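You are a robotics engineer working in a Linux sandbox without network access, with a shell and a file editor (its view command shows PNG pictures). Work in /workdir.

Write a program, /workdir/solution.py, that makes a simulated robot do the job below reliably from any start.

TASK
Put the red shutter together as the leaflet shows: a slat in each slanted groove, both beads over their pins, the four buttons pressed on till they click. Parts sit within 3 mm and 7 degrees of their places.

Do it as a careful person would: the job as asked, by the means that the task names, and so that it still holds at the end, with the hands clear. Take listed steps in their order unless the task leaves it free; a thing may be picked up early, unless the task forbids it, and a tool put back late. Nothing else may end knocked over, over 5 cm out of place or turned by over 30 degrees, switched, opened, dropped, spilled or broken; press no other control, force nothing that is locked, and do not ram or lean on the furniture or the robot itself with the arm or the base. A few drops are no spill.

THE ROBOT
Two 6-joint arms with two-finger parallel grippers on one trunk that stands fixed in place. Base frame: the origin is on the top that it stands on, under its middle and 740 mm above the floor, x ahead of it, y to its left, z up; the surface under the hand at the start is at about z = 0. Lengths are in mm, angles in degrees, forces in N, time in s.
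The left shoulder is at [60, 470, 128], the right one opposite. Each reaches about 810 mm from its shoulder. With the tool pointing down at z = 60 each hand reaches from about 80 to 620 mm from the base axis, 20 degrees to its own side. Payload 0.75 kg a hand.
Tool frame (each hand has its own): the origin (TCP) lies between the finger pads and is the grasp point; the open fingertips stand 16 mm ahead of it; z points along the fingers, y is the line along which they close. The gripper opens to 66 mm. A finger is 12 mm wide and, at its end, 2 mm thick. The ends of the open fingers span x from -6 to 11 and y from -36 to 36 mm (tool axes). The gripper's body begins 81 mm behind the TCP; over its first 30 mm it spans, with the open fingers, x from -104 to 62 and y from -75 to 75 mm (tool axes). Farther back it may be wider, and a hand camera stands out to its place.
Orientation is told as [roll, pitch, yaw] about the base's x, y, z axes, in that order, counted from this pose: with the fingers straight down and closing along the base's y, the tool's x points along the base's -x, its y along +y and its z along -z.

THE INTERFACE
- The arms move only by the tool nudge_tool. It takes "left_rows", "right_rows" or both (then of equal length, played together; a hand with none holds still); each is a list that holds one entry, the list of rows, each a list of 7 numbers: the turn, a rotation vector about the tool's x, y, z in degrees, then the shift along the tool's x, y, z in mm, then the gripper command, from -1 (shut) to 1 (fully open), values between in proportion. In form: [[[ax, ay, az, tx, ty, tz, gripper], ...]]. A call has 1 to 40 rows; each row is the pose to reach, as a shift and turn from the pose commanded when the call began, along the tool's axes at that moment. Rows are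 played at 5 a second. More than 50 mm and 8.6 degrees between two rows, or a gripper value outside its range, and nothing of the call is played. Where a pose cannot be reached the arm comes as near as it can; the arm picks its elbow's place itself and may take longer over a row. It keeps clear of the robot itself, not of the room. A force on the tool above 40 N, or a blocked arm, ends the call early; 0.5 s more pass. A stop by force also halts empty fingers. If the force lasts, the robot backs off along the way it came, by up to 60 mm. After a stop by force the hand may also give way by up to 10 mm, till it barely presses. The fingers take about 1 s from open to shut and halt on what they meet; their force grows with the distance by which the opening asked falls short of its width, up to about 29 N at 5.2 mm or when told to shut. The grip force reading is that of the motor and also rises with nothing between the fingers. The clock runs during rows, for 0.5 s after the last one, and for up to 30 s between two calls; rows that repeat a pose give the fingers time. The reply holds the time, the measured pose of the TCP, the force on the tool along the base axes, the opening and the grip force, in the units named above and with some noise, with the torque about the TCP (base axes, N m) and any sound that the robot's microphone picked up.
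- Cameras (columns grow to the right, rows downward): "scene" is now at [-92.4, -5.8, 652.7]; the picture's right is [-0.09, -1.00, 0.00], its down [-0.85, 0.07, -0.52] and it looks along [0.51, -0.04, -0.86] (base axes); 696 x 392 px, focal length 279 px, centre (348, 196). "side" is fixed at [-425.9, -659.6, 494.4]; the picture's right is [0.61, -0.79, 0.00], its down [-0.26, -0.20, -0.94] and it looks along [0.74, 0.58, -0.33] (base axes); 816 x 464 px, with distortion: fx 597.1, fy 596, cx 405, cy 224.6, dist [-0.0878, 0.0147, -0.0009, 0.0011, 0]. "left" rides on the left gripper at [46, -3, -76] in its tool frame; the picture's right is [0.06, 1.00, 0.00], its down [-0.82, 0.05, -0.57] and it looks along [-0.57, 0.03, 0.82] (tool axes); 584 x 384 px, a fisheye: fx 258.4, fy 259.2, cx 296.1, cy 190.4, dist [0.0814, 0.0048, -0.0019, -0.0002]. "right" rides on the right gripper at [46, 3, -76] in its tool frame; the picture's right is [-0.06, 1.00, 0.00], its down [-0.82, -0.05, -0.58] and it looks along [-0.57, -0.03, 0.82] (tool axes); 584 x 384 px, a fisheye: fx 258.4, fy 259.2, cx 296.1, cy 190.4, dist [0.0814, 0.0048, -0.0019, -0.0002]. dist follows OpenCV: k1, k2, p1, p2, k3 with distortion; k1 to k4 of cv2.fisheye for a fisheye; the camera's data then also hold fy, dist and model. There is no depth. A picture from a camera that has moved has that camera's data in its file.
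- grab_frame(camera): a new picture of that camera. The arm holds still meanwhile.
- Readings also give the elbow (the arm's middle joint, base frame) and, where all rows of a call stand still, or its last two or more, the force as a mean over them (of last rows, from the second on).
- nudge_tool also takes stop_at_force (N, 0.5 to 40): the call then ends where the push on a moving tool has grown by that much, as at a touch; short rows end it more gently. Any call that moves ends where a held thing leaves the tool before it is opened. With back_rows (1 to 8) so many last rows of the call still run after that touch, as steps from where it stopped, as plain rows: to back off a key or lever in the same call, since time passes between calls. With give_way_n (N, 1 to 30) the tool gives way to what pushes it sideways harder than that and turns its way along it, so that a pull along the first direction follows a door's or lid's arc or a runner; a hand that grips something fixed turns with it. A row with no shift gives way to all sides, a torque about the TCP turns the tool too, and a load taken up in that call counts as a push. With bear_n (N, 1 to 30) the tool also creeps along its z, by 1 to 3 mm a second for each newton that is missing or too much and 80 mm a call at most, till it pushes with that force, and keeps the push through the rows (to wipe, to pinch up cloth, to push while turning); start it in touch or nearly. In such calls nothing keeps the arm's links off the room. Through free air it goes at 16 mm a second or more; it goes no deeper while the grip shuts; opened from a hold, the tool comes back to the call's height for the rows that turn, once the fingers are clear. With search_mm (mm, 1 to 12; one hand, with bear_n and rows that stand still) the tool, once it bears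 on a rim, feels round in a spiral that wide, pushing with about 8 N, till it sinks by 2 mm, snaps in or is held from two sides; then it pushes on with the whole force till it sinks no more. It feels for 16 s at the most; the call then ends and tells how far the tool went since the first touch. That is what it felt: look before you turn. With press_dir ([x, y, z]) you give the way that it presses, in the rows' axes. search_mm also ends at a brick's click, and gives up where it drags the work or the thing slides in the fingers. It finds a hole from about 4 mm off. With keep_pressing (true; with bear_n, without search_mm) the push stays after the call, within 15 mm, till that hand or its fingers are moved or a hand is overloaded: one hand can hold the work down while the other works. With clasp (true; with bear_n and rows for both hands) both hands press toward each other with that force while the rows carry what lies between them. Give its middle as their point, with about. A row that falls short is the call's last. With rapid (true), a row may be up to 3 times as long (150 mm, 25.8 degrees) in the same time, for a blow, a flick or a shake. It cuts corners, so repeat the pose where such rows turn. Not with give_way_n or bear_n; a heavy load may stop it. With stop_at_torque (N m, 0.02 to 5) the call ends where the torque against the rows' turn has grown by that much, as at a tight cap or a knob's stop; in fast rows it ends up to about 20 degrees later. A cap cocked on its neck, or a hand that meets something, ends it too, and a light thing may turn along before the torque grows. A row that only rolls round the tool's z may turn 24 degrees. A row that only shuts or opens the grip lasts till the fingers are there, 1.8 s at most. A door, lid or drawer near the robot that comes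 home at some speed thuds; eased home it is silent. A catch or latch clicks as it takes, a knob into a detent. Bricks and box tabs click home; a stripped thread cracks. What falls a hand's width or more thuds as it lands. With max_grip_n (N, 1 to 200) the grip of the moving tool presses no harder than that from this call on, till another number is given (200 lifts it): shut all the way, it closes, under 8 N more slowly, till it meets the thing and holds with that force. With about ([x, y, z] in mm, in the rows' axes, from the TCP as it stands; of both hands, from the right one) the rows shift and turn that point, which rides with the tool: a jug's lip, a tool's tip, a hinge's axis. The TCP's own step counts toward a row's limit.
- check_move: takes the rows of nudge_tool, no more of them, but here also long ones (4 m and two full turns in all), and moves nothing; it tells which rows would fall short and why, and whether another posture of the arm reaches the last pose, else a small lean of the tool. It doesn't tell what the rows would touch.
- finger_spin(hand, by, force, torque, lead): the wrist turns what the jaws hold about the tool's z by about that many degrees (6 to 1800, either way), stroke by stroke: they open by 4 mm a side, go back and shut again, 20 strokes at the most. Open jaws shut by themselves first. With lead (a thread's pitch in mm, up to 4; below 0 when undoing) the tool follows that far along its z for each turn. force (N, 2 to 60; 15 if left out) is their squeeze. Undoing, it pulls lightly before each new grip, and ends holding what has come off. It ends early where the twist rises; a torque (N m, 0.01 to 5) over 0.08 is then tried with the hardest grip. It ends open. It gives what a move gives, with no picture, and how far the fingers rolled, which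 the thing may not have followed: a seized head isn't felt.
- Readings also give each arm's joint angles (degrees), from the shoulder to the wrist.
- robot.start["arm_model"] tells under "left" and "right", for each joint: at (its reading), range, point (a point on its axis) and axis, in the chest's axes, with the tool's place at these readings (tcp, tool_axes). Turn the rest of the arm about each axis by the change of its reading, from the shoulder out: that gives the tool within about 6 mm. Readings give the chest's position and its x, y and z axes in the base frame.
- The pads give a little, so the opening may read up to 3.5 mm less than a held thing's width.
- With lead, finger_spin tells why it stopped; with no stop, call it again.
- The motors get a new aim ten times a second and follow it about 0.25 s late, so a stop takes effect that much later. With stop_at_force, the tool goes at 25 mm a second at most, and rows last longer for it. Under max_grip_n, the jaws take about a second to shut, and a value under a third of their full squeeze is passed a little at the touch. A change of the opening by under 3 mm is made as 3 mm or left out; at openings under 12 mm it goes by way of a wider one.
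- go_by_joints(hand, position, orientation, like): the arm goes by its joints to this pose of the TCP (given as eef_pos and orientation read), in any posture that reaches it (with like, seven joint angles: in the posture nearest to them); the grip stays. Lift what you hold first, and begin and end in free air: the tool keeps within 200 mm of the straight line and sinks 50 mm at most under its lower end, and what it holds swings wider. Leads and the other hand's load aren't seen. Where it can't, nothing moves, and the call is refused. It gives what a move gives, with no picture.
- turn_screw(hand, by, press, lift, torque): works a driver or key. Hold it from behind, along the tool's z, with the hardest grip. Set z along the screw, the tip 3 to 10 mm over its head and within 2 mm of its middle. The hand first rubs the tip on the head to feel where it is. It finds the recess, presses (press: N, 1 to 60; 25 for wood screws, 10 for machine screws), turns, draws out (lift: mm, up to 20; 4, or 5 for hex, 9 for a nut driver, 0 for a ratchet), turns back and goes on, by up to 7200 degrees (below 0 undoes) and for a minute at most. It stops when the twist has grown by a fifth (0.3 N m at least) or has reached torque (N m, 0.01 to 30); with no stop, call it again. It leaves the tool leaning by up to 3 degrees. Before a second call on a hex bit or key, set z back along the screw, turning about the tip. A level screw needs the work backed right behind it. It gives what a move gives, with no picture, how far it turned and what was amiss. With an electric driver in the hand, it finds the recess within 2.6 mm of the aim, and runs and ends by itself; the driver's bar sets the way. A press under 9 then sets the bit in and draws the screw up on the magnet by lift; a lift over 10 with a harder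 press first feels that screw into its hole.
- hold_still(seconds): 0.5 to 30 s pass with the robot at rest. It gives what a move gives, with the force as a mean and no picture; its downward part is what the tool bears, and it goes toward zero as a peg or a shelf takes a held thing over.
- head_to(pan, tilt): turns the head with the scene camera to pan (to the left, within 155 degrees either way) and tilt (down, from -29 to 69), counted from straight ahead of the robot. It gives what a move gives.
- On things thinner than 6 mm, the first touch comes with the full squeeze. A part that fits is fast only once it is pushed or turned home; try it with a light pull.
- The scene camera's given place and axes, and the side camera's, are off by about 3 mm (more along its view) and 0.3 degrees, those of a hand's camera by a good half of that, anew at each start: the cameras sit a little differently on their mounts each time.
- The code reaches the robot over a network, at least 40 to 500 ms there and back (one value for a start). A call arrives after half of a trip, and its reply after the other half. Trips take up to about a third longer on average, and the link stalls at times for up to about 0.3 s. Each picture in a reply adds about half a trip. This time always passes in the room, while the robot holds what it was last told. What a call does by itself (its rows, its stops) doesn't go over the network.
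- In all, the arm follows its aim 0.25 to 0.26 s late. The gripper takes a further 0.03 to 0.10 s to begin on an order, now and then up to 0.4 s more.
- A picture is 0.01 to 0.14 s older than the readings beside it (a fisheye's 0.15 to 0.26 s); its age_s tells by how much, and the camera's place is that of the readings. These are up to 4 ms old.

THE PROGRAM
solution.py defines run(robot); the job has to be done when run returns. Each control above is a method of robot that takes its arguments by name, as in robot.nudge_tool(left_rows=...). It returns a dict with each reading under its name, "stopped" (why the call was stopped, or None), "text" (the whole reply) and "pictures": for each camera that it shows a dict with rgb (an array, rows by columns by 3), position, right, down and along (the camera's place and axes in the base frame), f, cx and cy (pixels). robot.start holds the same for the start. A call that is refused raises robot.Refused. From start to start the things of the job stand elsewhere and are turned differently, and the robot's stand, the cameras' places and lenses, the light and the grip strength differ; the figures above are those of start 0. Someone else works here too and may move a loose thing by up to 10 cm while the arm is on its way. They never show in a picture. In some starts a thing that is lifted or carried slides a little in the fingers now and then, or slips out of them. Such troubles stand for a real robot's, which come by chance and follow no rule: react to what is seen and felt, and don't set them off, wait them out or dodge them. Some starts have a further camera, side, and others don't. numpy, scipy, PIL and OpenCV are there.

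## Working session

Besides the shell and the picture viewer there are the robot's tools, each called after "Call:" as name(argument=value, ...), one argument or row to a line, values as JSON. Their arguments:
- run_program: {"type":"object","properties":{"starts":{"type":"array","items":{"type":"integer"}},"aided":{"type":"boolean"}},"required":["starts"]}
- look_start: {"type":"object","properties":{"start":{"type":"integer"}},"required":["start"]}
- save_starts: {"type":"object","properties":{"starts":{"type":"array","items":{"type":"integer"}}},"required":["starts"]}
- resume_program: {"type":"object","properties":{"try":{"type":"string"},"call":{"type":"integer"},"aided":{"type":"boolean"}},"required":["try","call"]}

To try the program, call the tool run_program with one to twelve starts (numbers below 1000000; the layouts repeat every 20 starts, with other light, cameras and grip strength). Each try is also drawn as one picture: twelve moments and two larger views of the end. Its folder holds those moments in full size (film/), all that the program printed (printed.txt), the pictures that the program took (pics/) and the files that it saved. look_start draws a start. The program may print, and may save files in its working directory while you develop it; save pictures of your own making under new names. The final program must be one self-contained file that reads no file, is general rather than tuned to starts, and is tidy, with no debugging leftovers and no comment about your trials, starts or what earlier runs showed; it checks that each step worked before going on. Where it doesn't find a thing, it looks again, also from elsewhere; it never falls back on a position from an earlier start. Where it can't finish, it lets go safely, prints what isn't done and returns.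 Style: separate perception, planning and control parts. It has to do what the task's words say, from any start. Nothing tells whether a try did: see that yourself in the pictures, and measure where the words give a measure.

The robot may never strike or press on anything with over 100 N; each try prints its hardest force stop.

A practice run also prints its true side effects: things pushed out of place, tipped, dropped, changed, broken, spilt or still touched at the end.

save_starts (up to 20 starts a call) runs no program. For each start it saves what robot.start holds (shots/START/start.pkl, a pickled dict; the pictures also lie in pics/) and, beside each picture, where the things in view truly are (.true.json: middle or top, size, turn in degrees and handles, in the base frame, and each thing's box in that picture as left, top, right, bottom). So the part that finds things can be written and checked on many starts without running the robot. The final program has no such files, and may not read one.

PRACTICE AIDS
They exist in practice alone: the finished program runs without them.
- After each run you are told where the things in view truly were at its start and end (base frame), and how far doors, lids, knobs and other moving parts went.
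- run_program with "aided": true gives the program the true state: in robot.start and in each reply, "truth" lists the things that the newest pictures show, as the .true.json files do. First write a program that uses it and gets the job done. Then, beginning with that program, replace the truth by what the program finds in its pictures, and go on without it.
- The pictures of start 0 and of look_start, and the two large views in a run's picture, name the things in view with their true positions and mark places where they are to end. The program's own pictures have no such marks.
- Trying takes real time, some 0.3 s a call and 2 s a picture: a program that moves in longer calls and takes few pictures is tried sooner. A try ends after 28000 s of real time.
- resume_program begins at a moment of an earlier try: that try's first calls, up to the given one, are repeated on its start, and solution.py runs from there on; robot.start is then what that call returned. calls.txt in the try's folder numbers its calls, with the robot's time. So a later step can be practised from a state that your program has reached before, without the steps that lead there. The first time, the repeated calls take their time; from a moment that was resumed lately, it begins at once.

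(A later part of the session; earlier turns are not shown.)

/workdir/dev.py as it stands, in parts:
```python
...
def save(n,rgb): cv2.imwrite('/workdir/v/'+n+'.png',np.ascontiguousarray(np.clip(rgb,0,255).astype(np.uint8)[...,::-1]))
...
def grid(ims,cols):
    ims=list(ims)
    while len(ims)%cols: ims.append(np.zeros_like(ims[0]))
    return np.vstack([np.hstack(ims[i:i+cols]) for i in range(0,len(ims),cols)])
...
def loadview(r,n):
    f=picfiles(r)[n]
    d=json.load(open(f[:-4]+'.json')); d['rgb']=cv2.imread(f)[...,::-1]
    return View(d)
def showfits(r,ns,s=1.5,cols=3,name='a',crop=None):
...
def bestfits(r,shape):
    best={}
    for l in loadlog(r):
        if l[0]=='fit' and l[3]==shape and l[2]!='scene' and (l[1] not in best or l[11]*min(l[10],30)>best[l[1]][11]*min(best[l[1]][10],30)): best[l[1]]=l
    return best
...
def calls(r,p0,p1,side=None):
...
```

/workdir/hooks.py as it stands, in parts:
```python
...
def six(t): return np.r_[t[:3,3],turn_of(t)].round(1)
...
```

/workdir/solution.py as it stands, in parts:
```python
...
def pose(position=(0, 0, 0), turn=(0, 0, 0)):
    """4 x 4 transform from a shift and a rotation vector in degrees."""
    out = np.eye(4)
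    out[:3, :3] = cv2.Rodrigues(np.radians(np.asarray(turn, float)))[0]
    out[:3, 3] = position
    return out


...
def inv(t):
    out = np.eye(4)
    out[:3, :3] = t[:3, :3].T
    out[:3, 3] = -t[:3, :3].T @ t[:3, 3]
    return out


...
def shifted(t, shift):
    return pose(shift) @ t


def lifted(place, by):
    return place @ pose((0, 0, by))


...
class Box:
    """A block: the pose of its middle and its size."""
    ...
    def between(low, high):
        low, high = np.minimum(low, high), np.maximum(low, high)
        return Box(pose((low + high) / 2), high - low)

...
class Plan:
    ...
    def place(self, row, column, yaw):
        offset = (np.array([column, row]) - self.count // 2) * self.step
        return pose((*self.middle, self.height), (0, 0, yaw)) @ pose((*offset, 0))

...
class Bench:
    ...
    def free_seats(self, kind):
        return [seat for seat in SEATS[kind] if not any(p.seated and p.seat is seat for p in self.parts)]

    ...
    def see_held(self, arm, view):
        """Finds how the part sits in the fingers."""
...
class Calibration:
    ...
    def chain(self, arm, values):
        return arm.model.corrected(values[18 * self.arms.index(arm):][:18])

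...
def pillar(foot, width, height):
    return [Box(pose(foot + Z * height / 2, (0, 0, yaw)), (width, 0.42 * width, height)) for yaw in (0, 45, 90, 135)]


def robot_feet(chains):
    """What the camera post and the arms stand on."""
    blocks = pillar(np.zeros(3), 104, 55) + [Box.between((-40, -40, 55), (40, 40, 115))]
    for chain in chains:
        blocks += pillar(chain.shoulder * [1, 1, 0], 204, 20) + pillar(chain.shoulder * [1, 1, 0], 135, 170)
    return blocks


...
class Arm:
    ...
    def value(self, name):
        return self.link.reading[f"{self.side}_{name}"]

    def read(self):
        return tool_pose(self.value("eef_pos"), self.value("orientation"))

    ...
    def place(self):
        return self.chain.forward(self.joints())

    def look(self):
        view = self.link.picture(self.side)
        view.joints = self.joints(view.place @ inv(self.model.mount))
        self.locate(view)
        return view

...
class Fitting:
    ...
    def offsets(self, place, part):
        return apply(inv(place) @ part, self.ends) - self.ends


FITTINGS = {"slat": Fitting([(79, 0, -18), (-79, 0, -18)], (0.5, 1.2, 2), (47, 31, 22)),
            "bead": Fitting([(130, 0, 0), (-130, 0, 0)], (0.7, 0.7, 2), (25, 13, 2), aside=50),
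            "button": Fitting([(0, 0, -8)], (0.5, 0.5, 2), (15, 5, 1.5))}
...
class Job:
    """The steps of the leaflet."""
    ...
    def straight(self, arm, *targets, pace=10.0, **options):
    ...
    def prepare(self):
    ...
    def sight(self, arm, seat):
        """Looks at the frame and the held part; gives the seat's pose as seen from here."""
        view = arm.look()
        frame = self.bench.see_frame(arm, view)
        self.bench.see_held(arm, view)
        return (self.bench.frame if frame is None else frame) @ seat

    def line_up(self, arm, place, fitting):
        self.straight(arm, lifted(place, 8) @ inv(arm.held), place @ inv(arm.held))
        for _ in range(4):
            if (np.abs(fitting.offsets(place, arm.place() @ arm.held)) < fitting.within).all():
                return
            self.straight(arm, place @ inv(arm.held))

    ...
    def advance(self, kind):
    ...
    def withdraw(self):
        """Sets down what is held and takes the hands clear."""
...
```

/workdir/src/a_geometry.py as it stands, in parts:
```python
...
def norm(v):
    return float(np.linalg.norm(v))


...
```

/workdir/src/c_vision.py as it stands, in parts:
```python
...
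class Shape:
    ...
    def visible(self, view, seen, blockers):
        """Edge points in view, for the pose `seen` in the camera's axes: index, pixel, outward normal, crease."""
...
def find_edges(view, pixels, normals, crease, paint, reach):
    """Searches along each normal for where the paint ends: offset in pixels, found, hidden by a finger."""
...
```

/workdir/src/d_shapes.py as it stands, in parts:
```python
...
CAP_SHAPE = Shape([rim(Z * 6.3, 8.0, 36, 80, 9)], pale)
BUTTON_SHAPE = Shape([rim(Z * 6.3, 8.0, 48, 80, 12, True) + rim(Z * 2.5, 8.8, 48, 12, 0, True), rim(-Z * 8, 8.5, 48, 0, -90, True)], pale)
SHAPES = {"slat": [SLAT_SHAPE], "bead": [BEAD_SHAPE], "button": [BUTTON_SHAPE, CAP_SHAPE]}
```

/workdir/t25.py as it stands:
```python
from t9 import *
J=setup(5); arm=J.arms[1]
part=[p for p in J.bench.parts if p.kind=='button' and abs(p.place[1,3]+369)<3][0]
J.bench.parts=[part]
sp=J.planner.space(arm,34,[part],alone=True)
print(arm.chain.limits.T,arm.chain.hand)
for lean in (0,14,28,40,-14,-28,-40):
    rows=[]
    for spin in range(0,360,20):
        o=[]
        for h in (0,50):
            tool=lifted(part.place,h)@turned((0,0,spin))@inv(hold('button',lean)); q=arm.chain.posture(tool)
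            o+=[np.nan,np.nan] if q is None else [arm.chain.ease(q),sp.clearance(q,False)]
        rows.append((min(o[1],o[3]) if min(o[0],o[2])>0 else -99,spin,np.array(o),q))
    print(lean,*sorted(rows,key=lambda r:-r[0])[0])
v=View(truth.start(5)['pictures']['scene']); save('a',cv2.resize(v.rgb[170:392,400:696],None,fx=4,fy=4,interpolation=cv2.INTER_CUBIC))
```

View /workdir/v/a.png

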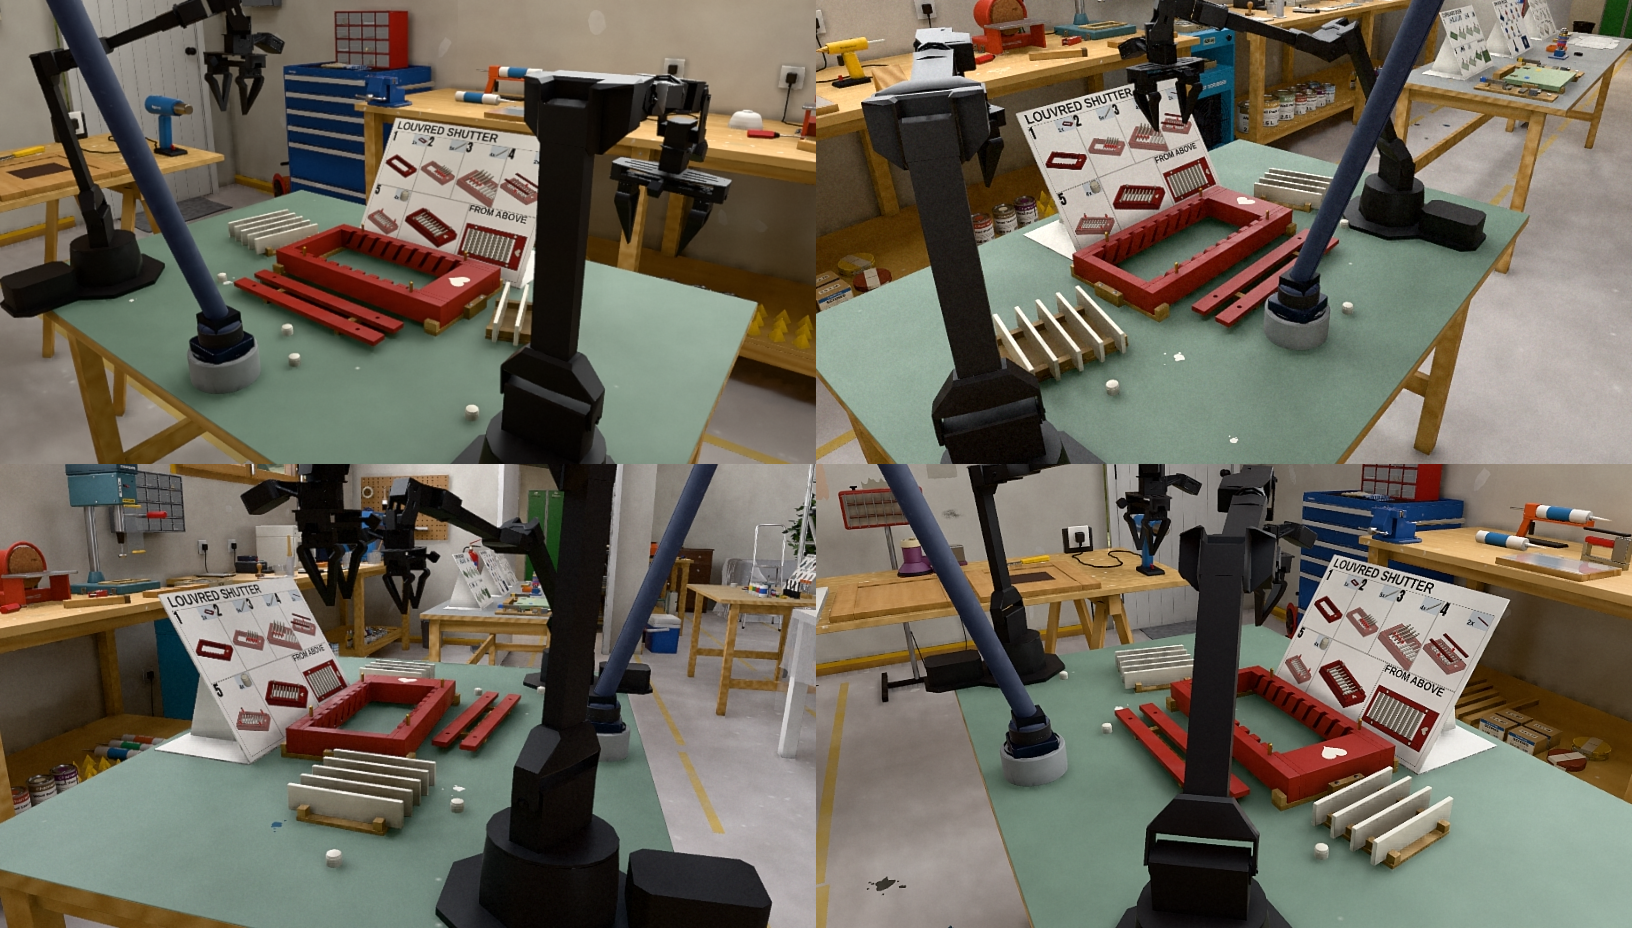

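```bash
cd /workdir; cat > ed.py <<'E'
def sub(f,a,b,n=1):
    s=open('/workdir/src/'+f).read(); assert a in s,(f,a); open('/workdir/src/'+f,'w').write(s.replace(a,b) if n==0 else s.replace(a,b,n))
E
python - <<'E'
from ed import sub
sub('f_planning.py','''        blocks += pillar(chain.shoulder * [1, 1, 0], 204, 20) + pillar(chain.shoulder * [1, 1, 0], 135, 170)''',
'''        foot = chain.shoulder * [1, 1, 0]
        blocks += pillar(foot, 204, 10) + pillar(foot, 132, 82) + pillar(foot, 110, 170)
        blocks.append(Box.between(foot + (-200, -55, 0), foot + (-60, 55, 62)))''')
E
python t25.py; python t9.py 5
cat > exp11.py <<'E'
_ins=Job.insert
TESTED={}
def insert(self,arm,seat):
    kind=arm.part.kind; fitting=FITTINGS[kind]; n=TESTED[kind]=TESTED.get(kind,0)+1
    aside = pose(-X * np.sign(seat[0, 3]) * fitting.aside)
    if n<=(1 if kind=='bead' else 2):
        for d in ((1,0),(-1,0),(0,1),(0,-1)) if kind=='bead' or n==1 else ((1,0),(-1,0)):
          for size in (1.5,2.5):
            self.go(arm, self.bench.frame @ aside @ lifted(seat, fitting.above + 9) @ inv(arm.held))
            place0=self.sight(arm, seat); place = place0 @ pose((d[0]*size,d[1]*size,0))
            self.line_up(arm, lifted(place, fitting.above), fitting)
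            a=six(inv(place0)@arm.place()@arm.held)
            h=12 if kind=='bead' else 3
            self.straight(arm, lifted(place, h) @ inv(arm.held), pace=4, free=False)
            self.bench.see_held(arm, arm.look())
            o=fitting.offsets(place0,arm.place()@arm.held)
            print('TEST',kind,arm.side,np.array(d)*size,'above',a[:3],'got',o.round(1).tolist(),arm.value('wrist_force'))
            rise = fitting.above + 9 - o[:, 2].min()
            self.straight(arm, shifted(arm.place(), place[:3, 2] * rise), free=False)
            if o[:,2].max()>h+3: break
    _ins(self,arm,seat)
Job.insert=insert
SETBACKS=3
def go(robot):
    J=Job(robot); J.prepare(); n=0
    for kind in ('bead','button'):
        while (J.bench.free_seats(kind) or J.unchecked) and n<4:
            try: J.advance(kind)
            except Blocked as e: print('Setback',e); n+=1
    J.withdraw()
E
cat src/*.py hooks.py exp11.py > solution.py; python -c "import solution"
```

```text
[[-175. -104.    2. -175. -105. -175.]
 [ 175.   70.  178.  175.  126.  175.]] 199.72325853540443
0 -0.27672356285847854 40 [15.2  -0.28 22.05  0.54] [ 60.07 -41.83 155.95   0.02  65.92  20.02]
14 -4.34774741267246 200 [18.61 -4.35 20.82  8.57] [  48.77  -30.71  151.2     7.02   71.93 -154.18]
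28 0.212441512535662 220 [ 2.5   0.21  3.86 17.32] [  51.16  -16.16  144.37    5.3    79.34 -171.14]
40 0.6573559688140787 200 [ 5.56  0.66  8.33 29.95] [  38.78   -7.58  141.94   12.     84.19 -166.67]
-14 1.1184759568011657 60 [23.15  1.12 28.6  17.8 ] [ 60.29 -27.51 149.4    0.08  72.17   0.21]
-28 -1.5712118100849466 40 [30.03 -1.57 34.08 36.21] [ 50.97 -15.12 143.92   5.24  78.86   8.65]
-40 0.6570065311220841 20 [33.6   0.66 36.43 25.22] [ 38.53  -6.59 141.57  11.88  83.71  13.03]
5 [290. -80.] r0(26) r0(26) r0(26) r0(25) l0R0(25) l0R0(25) l0R0(25) l0R0(25) l0(20) | r0(24) l0(24) | r0(27) l0(28) r-14(20) r0(25) | 24
```

Call:
run_program(
  starts=[4,5,9],
)

```text
start 4: the program ran to its end; ended at 305 s after 97 calls; force stops 0; side effects: none; picture: runs/016_start4/film.png
truly, at the start (base frame, mm): shutter slat middle [457.0, 327.0, 24.0], turned 0.0 degrees; shutter slat middle [451.0, 294.0, 24.0], turned 0.0 degrees; shutter slat middle [444.0, 260.0, 24.0], turned 0.0 degrees; shutter slat middle [438.0, 227.0, 24.0], turned 0.0 degrees; shutter slat middle [432.0, 194.0, 24.0], turned 0.0 degrees; shutter slat middle [446.0, -349.0, 24.0], turned -90.0 degrees; shutter slat middle [446.0, -383.0, 24.0], turned -90.0 degrees; shutter slat middle [446.0, -417.0, 24.0], turned -90.0 degrees; shutter slat middle [446.0, -451.0, 24.0], turned -90.0 degrees; cover bead middle [198.0, -80.0, 17.0], turned -90.0 degrees; cover bead middle [248.0, -80.0, 17.0], turned -90.0 degrees; wooden button middle [115.0, 49.0, 8.0], turned -111.0 degrees; wooden button middle [159.0, -32.0, 8.0], turned -88.0 degrees; wooden button middle [249.0, -345.0, 8.0], turned 58.0 degrees; wooden button middle [317.0, -383.0, 8.0], turned 171.0 degrees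; red shutter frame middle [390.0, -80.0, 40.0], turned -90.0 degrees
truly, at the end (base frame, mm): shutter slat middle [457.0, 327.0, 24.0], turned 0.0 degrees; shutter slat middle [451.0, 294.0, 24.0], turned 0.0 degrees; shutter slat middle [444.0, 260.0, 24.0], turned 0.0 degrees; shutter slat middle [438.0, 227.0, 24.0], turned 0.0 degrees; shutter slat middle [432.0, 194.0, 24.0], turned 0.0 degrees; shutter slat middle [446.0, -349.0, 24.0], turned -90.0 degrees; shutter slat middle [446.0, -383.0, 24.0], turned -90.0 degrees; shutter slat middle [446.0, -417.0, 24.0], turned -90.0 degrees; shutter slat middle [446.0, -451.0, 24.0], turned -90.0 degrees; cover bead middle [275.0, -74.0, 16.0], turned -90.0 degrees; cover bead middle [247.0, -80.0, 17.0], turned -90.0 degrees; wooden button middle [115.0, 49.0, 8.0], turned -111.0 degrees; wooden button middle [159.0, -32.0, 8.0], turned -88.0 degrees; wooden button middle [249.0, -345.0, 8.0], turned 58.0 degrees; wooden button middle [317.0, -383.0, 8.0], turned 171.0 degrees; slat comb middle [444.0, 260.0, 9.0], turned -101.0 degrees
c31 p12 look slat [ 442. -388.   24.] lacking 5
c34 p13 look slat [436. 222.  24.] lacking 0
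c37 p14 look bead [247. -84.  16.] lacking 0
c39 p15 look button [158. -34.   8.] lacking 2
c41 p16 look button [ 316. -388.    8.] lacking 0
c41 p16 TAKE bead [198. -82.  17.] -> [86.  0. 56.] right 0 t=110
  [47] nudge_tool stopped in row 7 (right hand): the held thing left the tool; the commanded pose is now the measured one 
Setback a bead is not in the fingers
c50 p18 look bead [327. -63.   0.] lacking 2
c54 p20 look bead [250. -84.  16.] lacking 2
c57 p21 look bead [  60. -450.    0.] lacking 2
c59 p22 look bead [  60. -270.    0.] lacking 2
c61 p23 look bead [ 60. -90.   0.] lacking 2
c64 p24 look bead [60. 90.  0.] lacking 2
c66 p25 look bead [ 60. 270.   0.] lacking 2
c69 p26 look bead [ 60. 450.   0.] lacking 2
c72 p27 look bead [ 260. -450.    0.] lacking 2
c74 p28 look bead [ 260. -270.    0.] lacking 2
c76 p29 look bead [260. -90.   0.] lacking 2
c79 p30 look bead [260.  90.   0.] lacking 2
c81 p31 look bead [260. 270.   0.] lacking 2
c83 p32 look bead [260. 450.   0.] lacking 2
c86 p33 look bead [ 460. -450.    0.] lacking 2
c88 p34 look bead [ 460. -270.    0.] lacking 2
c90 p35 look bead [460. -90.   0.] lacking 2
c93 p36 look bead [460.  90.   0.] lacking 2
c95 p37 look bead [460. 270.   0.] lacking 2
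c97 p38 look bead [460. 450.   0.] lacking 2
Traceback (most recent call last):
  File "solution.py", line 1653, in run
    try: (go if 'go' in globals() else _run)(robot)
         ~~~~~~~~~~~~~~~~~~~~~~~~~~~~~~~~~~~^^^^^^^
  File "solution.py", line 1683, in go
    try: J.advance(kind)
         ~~~~~~~~~^^^^^^
  File "solution.py", line 1534, in advance
    self.search(kind)
    ~~~~~~~~~~~^^^^^^
  File "solution.py", line 1365, in search
    raise GiveUp(f"a {kind} is not to be found")
<run_path>.GiveUp: a bead is not to be found

END real 289 cpu 95

start 5: the program ran to its end; ended at 557 s after 263 calls; force stops 0; side effects: none; picture: runs/016_start5/film.png
truly, at the start (base frame, mm): shutter slat middle [270.0, 324.0, 24.0], turned -90.0 degrees; shutter slat middle [261.0, 291.0, 24.0], turned -90.0 degrees; shutter slat middle [253.0, 259.0, 24.0], turned -90.0 degrees; shutter slat middle [244.0, 226.0, 24.0], turned -90.0 degrees; shutter slat middle [236.0, 193.0, 24.0], turned -90.0 degrees; shutter slat middle [270.0, -382.0, 24.0], turned -90.0 degrees; shutter slat middle [279.0, -415.0, 24.0], turned -90.0 degrees; shutter slat middle [288.0, -448.0, 24.0], turned -90.0 degrees; shutter slat middle [297.0, -481.0, 24.0], turned -90.0 degrees; cover bead middle [91.0, -102.0, 17.0], turned -89.0 degrees; cover bead middle [140.0, -101.0, 17.0], turned -89.0 degrees; wooden button middle [-38.0, -97.0, 8.0], turned -52.0 degrees; wooden button middle [117.0, 274.0, 8.0], turned -34.0 degrees; wooden button middle [248.0, -316.0, 8.0], turned 166.0 degrees; wooden button middle [117.0, -369.0, 8.0], turned -14.0 degrees; red shutter frame middle [290.0, -80.0, 40.0], turned -90.0 degrees
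truly, at the end (base frame, mm): shutter slat middle [270.0, 324.0, 24.0], turned -90.0 degrees; shutter slat middle [261.0, 291.0, 24.0], turned -90.0 degrees; shutter slat middle [253.0, 259.0, 24.0], turned -90.0 degrees; shutter slat middle [244.0, 226.0, 24.0], turned -90.0 degrees; shutter slat middle [236.0, 193.0, 24.0], turned -90.0 degrees; shutter slat middle [270.0, -382.0, 24.0], turned -90.0 degrees; shutter slat middle [279.0, -415.0, 24.0], turned -90.0 degrees; shutter slat middle [288.0, -448.0, 24.0], turned -90.0 degrees; shutter slat middle [297.0, -481.0, 24.0], turned -90.0 degrees; cover bead middle [375.0, -79.0, 56.0], turned -90.0 degrees; cover bead middle [204.0, -80.0, 56.0], turned -90.0 degrees; wooden button middle [375.0, -209.0, 68.0], turned 141.0 degrees; wooden button middle [378.0, 47.0, 72.0], turned 17.0 degrees; wooden button middle [248.0, -316.0, 8.0], turned 166.0 degrees; wooden button middle [117.0, -369.0, 8.0], turned -14.0 degrees; slat comb middle [284.0, -432.0, 9.0], turned -75.0 degrees
 got [[3.0, -2.4, 7.9]] [1.6, 1.7, 11.9]
   p55 held d [0. 0. 0. 0. 0. 0.] 25/0.67 NOFIT
   above [ 0.4 -0.7 15.6 -0.  -0.1  0.1] right
   p56 stage [ 1.4  0.8  6.2  0.  -0.5  0. ] F [2.4, 1.8, 4.0] d [0. 0. 0. 0. 0. 0.] 25/0.67 NOFIT
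   p57 stage [ 1.3  1.   3.8  0.2 -0.5 -0.1] F [-1.1, 0.9, 9.1] d [0. 0. 0. 0. 0. 0.] 23/0.64 NOFIT
   p58 seated [-0.3  0.2 -1.1 -0.  -0.   0. ] 20/1.00 28/0.90
  [200] nudge_tool  heard: snap
   push 7.0 [379.3, -209.9, 90.7] [-1.9, -2.5, 11.6]
c201 p58 TAKE button [117. 275.   8.] -> [ 86. 130.  68.] left 0 t=429
   p60 held d [ 0.   0.2  0.5  0.  -0.   0. ] 34/0.89 
   p61 held d [ 1.2 -0.1 -2.5  0.   0.6 -0. ] 28/0.81 
TEST button left [1.5 0. ] above [ 2.7  0.2 16.9] got [[-0.3, -1.0, 5.2]] [0.5, -1.0, 8.2]
   p62 held d [ 0.2  0.  -0.5 -0.   0.1  0. ] 32/0.89 
   p63 held d [0. 0. 0. 0. 0. 0.] 18/0.56 NOFIT
TEST button left [2.5 0. ] above [ 2.1 -0.3 15.4] got [[3.2, -0.5, 5.2]] [1.1, -2.5, 6.9]
   p64 held d [0. 0. 0. 0. 0. 0.] 20/0.56 NOFIT
   p65 held d [0. 0. 0. 0. 0. 0.] 18/0.57 NOFIT
TEST button left [-1.5  0. ] above [-1.9 -0.4 15.4] got [[1.5, -0.7, 9.5]] [2.8, -3.2, 11.6]
   p66 held d [0. 0. 0. 0. 0. 0.] 23/0.59 NOFIT
   above [-0.3 -0.5 14.6 -0.1  0.4  0.2] left
   p67 stage [ 1.4 -0.7  4.1 -0.2  0.1  0.2] F [-2.6, 3.3, 4.0] d [0. 0. 0. 0. 0. 0.] 17/0.54 NOFIT
   p68 stage [ 1.3 -0.9  3.9  0.  -0.5  0.2] F [9.1, -12.0, 1.9] d [0. 0. 0. 0. 0. 0.] 17/0.52 NOFIT
   p69 seated None 29/0.61 17/0.47
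   p70 seated None 25/0.53 16/0.44
Setback a button is not in its seat
c251 p71 look button [378.  51.   0.] lacking 1
c255 p73 look button [ 98. 160.   8.] lacking 1
c255 p73 TAKE button [ 120. -369.    8.] -> [ -86. -130.   68.] right -14 t=533
  [257] nudge_tool  right hand out of reach, approached as far as the arm can: row 8 (row 8: the arm would meet the robot's body; short by 29.0 mm and 5.0 degrees)
Setback an arm was stopped on its way
c257 p73 TAKE button [ 120. -369.    8.] -> [ -86. -130.   68.] right -14 t=544
  [259] nudge_tool  right hand out of reach, approached as far as the arm can: row 2 (row 2: the arm would meet the robot's body; short by 12.0 mm and 2.0 degrees)
Setback an arm was stopped on its way
c259 p73 TAKE button [ 120. -369.    8.] -> [ -86. -130.   68.] right -14 t=549
  [261] nudge_tool  right hand out of reach, approached as far as the arm can: row 2 (row 2: the arm would meet the robot's body; short by 12.0 mm and 2.0 degrees)
Setback an arm was stopped on its way
END real 612 cpu 105

start 9: the program ran to its end; ended at 420 s after 213 calls; force stops 0; side effects: ls button2 is still touched; picture: runs/016_start9/film.png
truly, at the start (base frame, mm): shutter slat middle [372.0, 379.0, 24.0], turned 0.0 degrees; shutter slat middle [375.0, 345.0, 24.0], turned 0.0 degrees; shutter slat middle [379.0, 311.0, 24.0], turned 0.0 degrees; shutter slat middle [382.0, 278.0, 24.0], turned 0.0 degrees; shutter slat middle [385.0, 244.0, 24.0], turned 0.0 degrees; shutter slat middle [425.0, -316.0, 24.0], turned 0.0 degrees; shutter slat middle [441.0, -346.0, 24.0], turned 0.0 degrees; shutter slat middle [457.0, -375.0, 24.0], turned 0.0 degrees; shutter slat middle [474.0, -405.0, 24.0], turned 0.0 degrees; cover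 bead middle [156.0, -66.0, 17.0], turned -91.0 degrees; cover bead middle [205.0, -67.0, 17.0], turned -91.0 degrees; wooden button middle [83.0, 126.0, 8.0], turned 13.0 degrees; wooden button middle [221.0, 281.0, 8.0], turned 124.0 degrees; wooden button middle [73.0, -91.0, 8.0], turned -157.0 degrees; wooden button middle [248.0, -359.0, 8.0], turned 60.0 degrees; red shutter frame middle [340.0, -30.0, 40.0], turned -90.0 degrees
truly, at the end (base frame, mm): shutter slat middle [372.0, 379.0, 24.0], turned 0.0 degrees; shutter slat middle [375.0, 345.0, 24.0], turned 0.0 degrees; shutter slat middle [379.0, 311.0, 24.0], turned 0.0 degrees; shutter slat middle [382.0, 278.0, 24.0], turned 0.0 degrees; shutter slat middle [385.0, 244.0, 24.0], turned 0.0 degrees; shutter slat middle [425.0, -316.0, 24.0], turned 0.0 degrees; shutter slat middle [441.0, -346.0, 24.0], turned 0.0 degrees; shutter slat middle [457.0, -375.0, 24.0], turned 0.0 degrees; shutter slat middle [474.0, -405.0, 24.0], turned 0.0 degrees; cover bead middle [425.0, -30.0, 56.0], turned -90.0 degrees; cover bead middle [254.0, -30.0, 56.0], turned -90.0 degrees; wooden button middle [83.0, 126.0, 8.0], turned 13.0 degrees; wooden button middle [221.0, 281.0, 8.0], turned 124.0 degrees; wooden button middle [272.0, -468.0, 223.0], turned 109.0 degrees; wooden button middle [248.0, -359.0, 8.0], turned 60.0 degrees; slat comb middle [379.0, 311.0, 9.0], turned -84.0 degrees
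0 
   p46 held d [-0.2  0.2  0.2  0.  -0.1  0. ] 25/0.81 
TEST button right [-1.5  0. ] above [-1.8  0.4 14.5] got [[-1.2, 0.7, 7.9]] [1.7, 2.3, 13.4]
   p47 held d [-0.1 -0.  -0.   0.  -0.   0. ] 31/0.89 
   p48 held d [0. 0. 0. 0. 0. 0.] 21/0.64 NOFIT
TEST button right [0.  1.5] above [ 0.3  1.9 14.7] got [[3.0, 1.0, 7.3]] [5.3, 4.3, 11.7]
   p49 held d [0. 0. 0. 0. 0. 0.] 17/0.53 NOFIT
   p50 held d [0. 0. 0. 0. 0. 0.] 21/0.64 NOFIT
TEST button right [ 0.  -1.5] above [-0.2 -1.5 14.2] got [[1.3, 0.6, 6.3]] [3.3, 3.2, 10.4]
   p51 held d [0. 0. 0. 0. 0. 0.] 17/0.53 NOFIT
   above [ 0.1  0.3 14.8  0.  -0.1  0.1] right
   p52 stage [ 1.5  0.4  6.5  0.  -0.4  0.1] F [2.0, 0.9, 7.6] d [0. 0. 0. 0. 0. 0.] 19/0.56 NOFIT
   p53 stage [ 1.5  0.8  6.   0.1 -0.4  0.1] F [3.7, 1.9, 12.2] d [0. 0. 0. 0. 0. 0.] 21/0.62 NOFIT
   MISS
   p54 held d [0. 0. 0. 0. 0. 0.] 21/0.62 NOFIT
   above [ 0.1 -0.3 15.   0.  -0.1  0. ] right
   p55 stage [ 1.2  0.3  6.7  0.  -0.4  0.1] F [2.6, 2.6, 7.9] d [0. 0. 0. 0. 0. 0.] 23/0.66 NOFIT
   p56 stage [ 1.2  0.8  6.2  0.1 -0.6  0.1] F [4.7, 3.2, 13.3] d [0. 0. 0. 0. 0. 0.] 21/0.60 NOFIT
   MISS
   p57 held d [0. 0. 0. 0. 0. 0.] 19/0.58 NOFIT
   above [ 0.1  0.4 15.8  0.  -0.1  0.1] right
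   p58 stage [ 2.3  0.3  6.7 -0.1 -0.7  0.2] F [4.1, 3.6, 4.5] d [0. 0. 0. 0. 0. 0.] 22/0.63 NOFIT
   p59 stage [ 2.3  0.7  5.7  0.3 -0.7  0. ] F [0.1, -0.6, 7.6] d [0. 0. 0. 0. 0. 0.] 23/0.64 NOFIT
   MISS
   p60 held d [0. 0. 0. 0. 0. 0.] 20/0.59 NOFIT
   above [-0.1  0.1 14.1 -0.1  0.3  0. ] right
   p61 stage [ 1.2  1.   6.2  0.  -0.2  0. ] F [1.4, 1.5, 7.2] d [0. 0. 0. 0. 0. 0.] 21/0.64 NOFIT
   p62 stage [ 1.2  1.4  5.8  0.  -0.3  0. ] F [2.1, 2.2, 12.7] d [0. 0. 0. 0. 0. 0.] 21/0.60 NOFIT
   MISS
   p63 held d [0. 0. 0. 0. 0. 0.] 20/0.61 NOFIT
   above [ 0.3  0.1 15.2  0.1 -0.1  0. ] right
   p64 stage [ 0.5  0.2  5.8  0.1 -0.   0.1] F [-0.9, 0.3, 6.2] d [0. 0. 0. 0. 0. 0.] 21/0.62 NOFIT
   p65 stage [ 0.5  0.5  5.4  0.  -0.   0.1] F [1.0, 1.4, 13.7] d [0. 0. 0. 0. 0. 0.] 20/0.62 NOFIT
   MISS
   p66 held d [0. 0. 0. 0. 0. 0.] 20/0.61 NOFIT
   above [ 0.1  0.1 15.   0.1 -0.   0. ] right
   p67 stage [ 1.7 -0.3 10.8  0.  -0.5  0. ] F [-2.9, -1.2, 9.5] d [0. 0. 0. 0. 0. 0.] 20/0.59 NOFIT
   MISS
Setback a button does not go in
c212 p67  SET DOWN
Setback no room to set the button down
c212 p67  SET DOWN
Setback no room to set the button down
c212 p67  SET DOWN
The right arm could not withdraw: no room to set the button down.
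END real 500 cpu 94
```

```bash
cd /workdir; grep -v "^c.*look" runs/016_start5/printed.txt | head -60 | cut -c1-170; echo; grep -v "^c.*look" runs/016_start9/printed.txt | head -50| cut -c1-170
```

```text
c51 p19 TAKE bead [  92. -102.   16.] -> [86.  0. 56.] right 0 t=138
   p21 held d [-2.2  1.2 -0.5 -0.   0.4 -0.5] 137/0.89 
   p22 held d [ 0.2 -0.2  0.  -0.   0.6  0.1] 152/0.94 
TEST bead right [1.5 0. ] above [ 1.6  0.2 24.4] got [[0.7, -0.4, 18.8], [0.7, -0.5, 21.0]] [-1.1, -1.6, 18.7]
   p23 held d [-0.3 -0.1  0.5  0.  -0.2  0. ] 145/0.83 
   p24 held d [ 0.2 -0.1 -0.3 -0.1  0.1  0.1] 155/0.83 
TEST bead right [-1.5  0. ] above [-2.  -0.1 24.7] got [[-1.2, 0.9, 12.0], [-1.2, 0.3, 12.4]] [0.4, 1.0, 3.2]
   p25 held d [-0.2 -0.1  0.2 -0.2  0.  -0. ] 144/0.84 
   p26 held d [ 0.2 -0.2  0.5  0.1  0.5  0.1] 152/0.83 
TEST bead right [-2.5  0. ] above [-2.5 -0.1 23.9] got [[-1.2, 0.7, 11.6], [-1.2, 1.0, 12.8]] [0.4, 1.8, 3.0]
   p27 held d [-0.1 -0.1  0.5  0.   0.1  0. ] 146/0.91 
   p28 held d [-0.2 -0.1  0.2 -0.   0.1  0.1] 152/0.79 
TEST bead right [0.  1.5] above [-0.   1.6 25.5] got [[-0.5, 1.1, 10.0], [-0.5, 1.4, 11.1]] [2.4, 1.3, 3.5]
   p29 held d [ 0.2 -0.1  0.3  0.   0.1  0. ] 147/0.88 
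   p30 held d [ 0.1 -0.  -0.   0.   0.1  0. ] 163/0.86 
TEST bead right [0.  2.5] above [-0.3  2.8 25.7] got [[-0.2, 0.9, 11.9], [-0.2, 1.4, 12.5]] [2.8, 0.3, 3.4]
   p31 held d [-0.1 -0.   0.1 -0.1 -0.1 -0. ] 148/0.80 
   p32 held d [ 0.1 -0.1  0.2  0.   0.4  0.1] 138/0.88 
TEST bead right [ 0.  -1.5] above [-0.  -1.9 25.4] got [[0.1, -2.5, 19.9], [0.1, -0.5, 19.8]] [-2.7, -2.0, 19.4]
   p33 held d [-0.  -0.1  0.1 -0.   0.   0. ] 150/0.91 
   above [ 0.3  0.1 25.1  0.1 -0.2 -0.2] right
   p34 stage [ 0.2 -0.9 20.4 -0.2  0.3 -0.3] F [-1.4, -1.5, 16.8] d [ 0.5  0.1 -0.3  0.   0.6  0. ] 143/0.90 
   MISS
   p35 held d [-0.4 -0.1  0.8  0.  -0.3  0. ] 143/0.85 
   above [ 0.4 -0.1 24.4  0.2 -0.  -0.3] right
   p36 stage [-0.5  0.2 13.8  0.1  0.1 -0.1] F [1.0, 0.9, 3.4] d [ 0.4  0.1 -0.5 -0.   0.2 -0. ] 157/0.95 
   p37 stage [-0.2  0.2  3.1  0.2  0.2 -0.2] F [0.5, 0.9, 8.0] d [0. 0. 0. 0. 0. 0.] 113/0.69 NOFIT
c120 p37 TAKE bead [ 141. -101.   16.] -> [-86.   0.  56.] left 0 t=264
   p39 held d [ 0.  -0.8  5.5  0.   4.1  0.6] 169/0.90 
   above [-0.2  0.1 23.8  0.1  0.  -0.1] left
   p40 stage [-0.7 -0.4 12.3  0.1  0.2 -0. ] F [0.8, -0.3, 2.8] d [ 0.2  0.  -0.  -0.2  0.   0. ] 164/0.80 
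   p41 stage [ 1.   0.2  3.6  0.   0.6 -0. ] F [0.4, -1.7, 3.0] d [-1.   0.3 -2.  -0.   0.5  0.1] 148/0.73 
c136 p41 TAKE button [-36. -98.   8.] -> [  86. -130.   68.] right 0 t=302
   p43 held d [-0.9 -0.1  2.1 -0.3  1.2 -0.2] 30/0.79 
   p44 held d [ 1.1  0.2 -1.7 -0.   0.5  0. ] 32/0.87 
TEST button right [1.5 0. ] above [ 1.   0.1 14.3] got [[1.6, 0.4, 9.6]] [-0.2, -0.4, 9.6]
   p45 held d [ 0.5 -0.1 -0.8  0.   0.2 -0. ] 31/0.82 
   p46 held d [-0.   0.   0.1  0.   0.  -0. ] 34/0.94 
TEST button right [-1.5  0. ] above [-1.3  0.  16.4] got [[-1.3, 0.3, 3.8]] [1.5, 1.0, 4.1]
   p47 held d [ 0.   0.  -0.1  0.   0.  -0. ] 31/0.83 
   p48 held d [-0.  -0.   0.1  0.   0.  -0. ] 32/0.91 
TEST button right [-2.5  0. ] above [-2.4 -0.1 14.7] got [[-2.0, 0.4, 3.1]] [-0.1, -0.1, 5.9]
   p49 held d [-0.2 -0.   0.2  0.  -0.1 -0. ] 30/0.81 
   p50 held d [-0.1  0.7  1.  -0.1 -1.3 -0.1] 26/0.71 
TEST button right [0.  1.5] above [ 0.   1.2 15. ] got [[2.6, 1.8, 7.0]] [1.5, 0.6, 10.9]
   p51 held d [0. 0. 0. 0. 0. 0.] 23/0.62 NOFIT
   p52 held d [0. 0. 0. 0. 0. 0.] 25/0.68 NOFIT
TEST button right [ 0.  -1.5] above [-0.4 -1.1 15.3] got [[1.2, 1.0, 5.4]] [0.2, 1.2, 7.9]
   p53 held d [0. 0. 0. 0. 0. 0.] 22/0.58 NOFIT
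   p54 held d [0. 0. 0. 0. 0. 0.] 20/0.61 NOFIT
TEST button right [ 0.  -2.5] above [ 0.4 -2.7 14.4] got [[3.0, -2.4, 7.9]] [1.6, 1.7, 11.9]
   p55 held d [0. 0. 0. 0. 0. 0.] 25/0.67 NOFIT
   above [ 0.4 -0.7 15.6 -0.  -0.1  0.1] right
   p56 stage [ 1.4  0.8  6.2  0.  -0.5  0. ] F [2.4, 1.8, 4.0] d [0. 0. 0. 0. 0. 0.] 25/0.67 NOFIT
   p57 stage [ 1.3  1.   3.8  0.2 -0.5 -0.1] F [-1.1, 0.9, 9.1] d [0. 0. 0. 0. 0. 0.] 23/0.64 NOFIT
   p58 seated [-0.3  0.2 -1.1 -0.  -0.   0. ] 20/1.00 28/0.90
  [200] nudge_tool  heard: snap
   push 7.0 [379.3, -209.9, 90.7] [-1.9, -2.5, 11.6]
c201 p58 TAKE button [117. 275.   8.] -> [ 86. 130.  68.] left 0 t=429
   p60 held d [ 0.   0.2  0.5  0.  -0.   0. ] 34/0.89 

c44 p17 TAKE bead [153. -65.  16.] -> [86.  0. 56.] left 0 t=114
   p19 held d [ 0.5 -0.4 -1.2 -0.   0.4  0.2] 140/0.87 
   p20 held d [ 0.1 -0.1  0.7  0.   0.6 -0.1] 161/0.82 
TEST bead left [1.5 0. ] above [ 1.5 -0.  23.3] got [[1.0, 0.6, 18.8], [1.0, 0.6, 21.2]] [2.1, -1.1, 15.1]
   p21 held d [ 0.3  0.2 -0.3  0.   0.1  0.1] 147/0.86 
   p22 held d [ 0.1 -0.   0.7  0.2 -0.1 -0.1] 155/0.72 
TEST bead left [-1.5  0. ] above [-1.1 -0.1 24.4] got [[-1.3, -0.8, 9.3], [-1.3, -1.0, 9.5]] [-4.7, 6.5, -0.2]
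   p23 held d [-0.3  0.1 -0.2 -0.   0.2  0. ] 144/0.86 
   p24 held d [ 0.1  0.   0.5  0.  -0.  -0.1] 166/0.83 
TEST bead left [-2.5  0. ] above [-2.4 -0.  24.9] got [[-0.9, -0.9, 12.4], [-0.9, -1.3, 12.1]] [0.1, -1.1, 2.9]
   p25 held d [-0.3 -0.   0.2 -0.  -0.   0. ] 169/0.88 
   p26 held d [ 0.5 -0.  -1.   0.2  0.7 -0.1] 149/0.85 
TEST bead left [0.  1.5] above [ 0.2  0.9 23.6] got [[-0.0, -0.2, 11.8], [-0.0, -0.2, 14.5]] [0.4, -1.2, 3.0]
   p27 held d [-0.3  0.1  0.9 -0.  -0.2  0.1] 141/0.92 
   p28 held d [-0.1  0.1  2.2 -0.   0.7 -0.1] 165/0.86 
TEST bead left [0.  2.5] above [-0.1  2.3 25.7] got [[1.1, 3.1, 19.9], [1.1, 2.3, 20.6]] [2.0, -2.7, 16.1]
   p29 held d [ 0.   0.1 -0.1  0.   0.2  0. ] 151/0.94 
   p30 held d [-0.1 -0.   0.2  0.  -0.1  0. ] 164/0.75 
TEST bead left [ 0.  -1.5] above [ 0.9 -2.1 25.4] got [[-0.2, -1.2, 11.9], [-0.2, -1.4, 11.1]] [1.0, -1.7, 3.6]
   p31 held d [ 0.2  0.  -0.1  0.   0.3  0. ] 153/0.93 
   p32 held d [ 0.3 -0.   1.3 -0.   0.8 -0. ] 159/0.78 
TEST bead left [ 0.  -2.5] above [ 0.2 -2.7 25.7] got [[-0.5, -1.0, 10.2], [-0.5, -1.3, 13.6]] [2.3, -1.3, 4.1]
   p33 held d [-0.1  0.   0.1 -0.   0.1  0. ] 149/0.91 
   above [-0.4 -0.5 24.1 -0.2  0.1  0.1] left
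   p34 stage [-0.2  0.5 14.1 -0.2  0.2  0.1] F [1.2, 0.5, 3.0] d [ 0.2 -0.   0.1 -0.   0.  -0. ] 158/0.83 
   p35 stage [-0.4  0.3  1.8 -0.1  0.3  0.2] F [2.2, -1.4, 4.4] d [0. 0. 0. 0. 0. 0.] 125/0.66 NOFIT
c115 p35 TAKE bead [201. -66.  16.] -> [-86.   0.  56.] right 0 t=233
   p37 held d [ 0.3  0.6 -0.9  0.   0.1 -0.2] 180/0.92 
   above [-0.3 -0.4 24.6  0.   0.  -0.1] right
   p38 stage [-0.3 -0.3 12.5  0.1  0.1 -0. ] F [0.2, 0.4, 2.8] d [-0.1 -0.   0.1  0.   0.1  0. ] 177/0.92 
   p39 stage [-5.  -0.5  2.   0.3  0.3 -0. ] F [1.2, 1.9, 6.5] d [ 4.6 -0.1 -0.8 -0.3  0.2 -0. ] 161/0.70 
c132 p39 TAKE button [ 69. -91.   8.] -> [  86. -130.   68.] right 0 t=272
Setback a button is not where it was
c136 p41 TAKE button [  27. -155.    8.] -> [  86. -130.   68.] right 0 t=288
   p43 held d [ 0.2  0.   1.1 -0.  -0.1  0. ] 34/0.89 
   p44 held d [ 2.3  0.  -3.9 -0.2 -1.3 -0.2] 29/0.83 
TEST button right [1.5 0. ] above [ 1.2  0.4 14.4] got [[0.2, 1.0, 10.7]] [2.3, 1.2, 11.3]
   p45 held d [ 0.4  0.  -0.6 -0.1 -2.  -0.1] 28/0.80 
   p46 held d [-0.2  0.2  0.2  0.  -0.1  0. ] 25/0.81 
TEST button right [-1.5  0. ] above [-1.8  0.4 14.5] got [[-1.2, 0.7, 7.9]] [1.7, 2.3, 13.4]
   p47 held d [-0.1 -0.  -0.   0.  -0.   0. ] 31/0.89 
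   p48 held d [0. 0. 0. 0. 0. 0.] 21/0.64 NOFIT
TEST button right [0.  1.5] above [ 0.3  1.9 14.7] got [[3.0, 1.0, 7.3]] [5.3, 4.3, 11.7]
   p49 held d [0. 0. 0. 0. 0. 0.] 17/0.53 NOFIT
   p50 held d [0. 0. 0. 0. 0. 0.] 21/0.64 NOFIT
TEST button right [ 0.  -1.5] above [-0.2 -1.5 14.2] got [[1.3, 0.6, 6.3]] [3.3, 3.2, 10.4]
   p51 held d [0. 0. 0. 0. 0. 0.] 17/0.53 NOFIT
   above [ 0.1  0.3 14.8  0.  -0.1  0.1] right
   p52 stage [ 1.5  0.4  6.5  0.  -0.4  0.1] F [2.0, 0.9, 7.6] d [0. 0. 0. 0. 0. 0.] 19/0.56 NOFIT
   p53 stage [ 1.5  0.8  6.   0.1 -0.4  0.1] F [3.7, 1.9, 12.2] d [0. 0. 0. 0. 0. 0.] 21/0.62 NOFIT
```

```bash
cd /workdir; python - <<'E'
from dev import *
showfits('016_start4',[17,18,19,20],1.3,2)
calls('016_start4',16,18)
E
```

```text
41 pic [16] {'camera': 'right'}
42 nudge_tool right 18 116.8 [199.4, -166.7, 79.6] [-1.0, -1.1, 88.6] F [-1.9, -4.7, -0.5] w 35.1 0.1 
43 pic [17] {'camera': 'right'}
44 nudge_tool right 9 119.8 [197.7, -167.0, 30.2] [-1.0, -1.3, 88.7] F [0.4, 1.3, 3.0] w 35.1 0.0 
45 nudge_tool right 2 121.1 [197.6, -167.2, 29.8] [-1.0, -1.2, 88.6] F [0.1, -0.3, 4.2] w 25.9 32.9 
46 nudge_tool right 9 123.7 [197.2, -167.9, 74.0] [-0.9, -0.9, 88.5] F [-0.6, 0.1, -5.3] w 25.9 32.7 
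47 nudge_tool right 11 131.4 [327.0, -147.9, 111.2] [-0.8, -0.9, 88.5] F [-0.8, -0.9, -0.3] w 0.0 25.7 stopped in row 7 (right hand): the held thing left the tool; the commanded pose is now the measured one
48 go_by_joints right  132.4 [327.0, -148.1, 111.2] [-0.8, -0.8, 88.5] F [-0.6, -1.7, -0.5] w 0.0 26.7 
49 nudge_tool right 18 136.9 [296.6, -55.7, 188.9] [0.8, -1.0, -1.0] F [-4.6, -10.6, -4.3] w 65.9 0.1 
50 pic [18] {'camera': 'right'}
```

View /workdir/v/a.png

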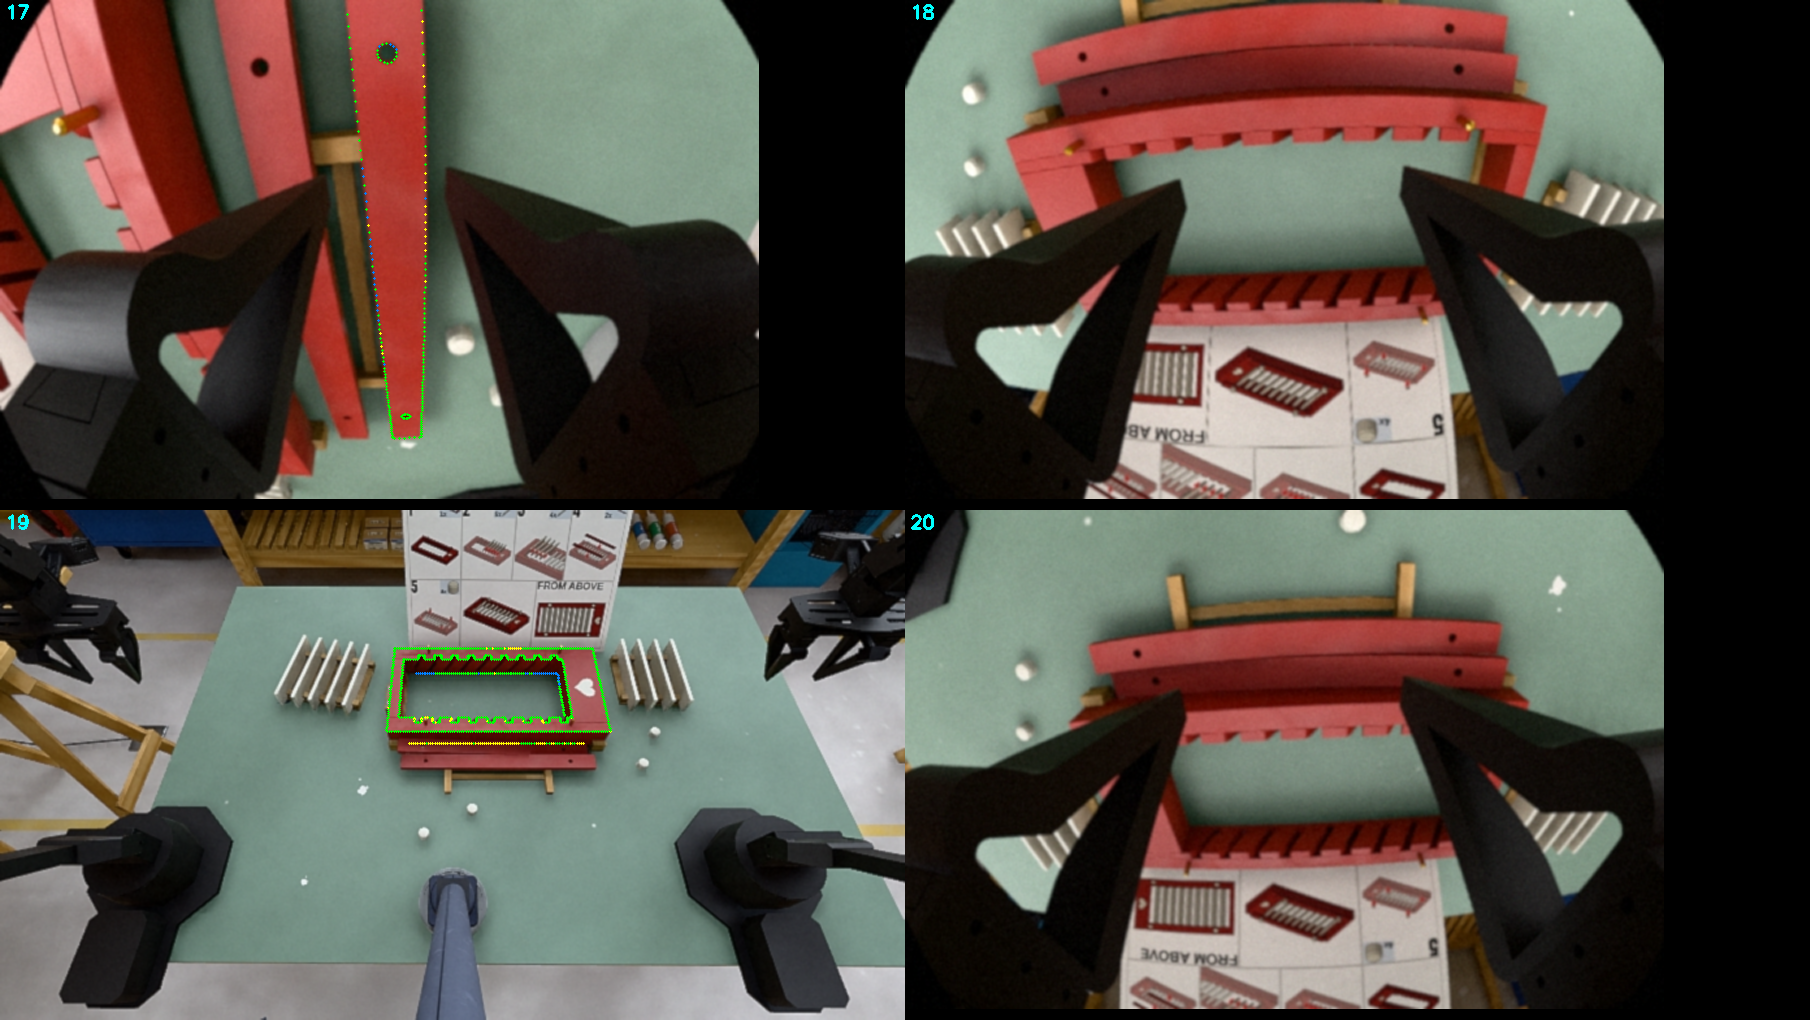

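```bash
cd /workdir; cat > t27.py <<'E'
from dev import *
ims=[]
for a in sys.argv[1:]:
    r,ns=a.split(':'); B=bestfits(r,'BUTTON_SHAPE')
    for n in map(int,ns.split(',')):
        l=B[n]; v=loadview(r,n)
        s=2.6; c=np.array([296,215]); M=np.array([[s,0,150-s*c[0]],[0,s,190-s*c[1]]]); im=cv2.warpAffine(v.rgb,M,(300,380),flags=cv2.INTER_CUBIC)
        im=(255*(im.clip(0,255)/255)**.75).astype(np.uint8)
        idx,px,nr,cr=BUTTON_SHAPE.visible(v,l[9],()); off,found,hid=find_edges(v,px,nr,cr,pale,2)
        for p,o,f,h in zip(px,off,found,hid): cv2.circle(im,tuple(np.round(M@np.r_[p,1]).astype(int)),1,(0,255,0) if f and abs(o)<.8 else ((0,128,255) if h else (255,255,0)),-1)
        cv2.putText(im,'%d %.2f d%.1f'%(n,l[11],norm(l[9][:3,3])),(5,18),0,.55,(0,255,255),2); ims.append(im)
save('a',grid(ims,6))
E
python t27.py 016_start5:43,44,45,46,50,51,60,61,62,63,64,66 016_start9:43,44,45,46,47,48
```

```text
(no output)
```

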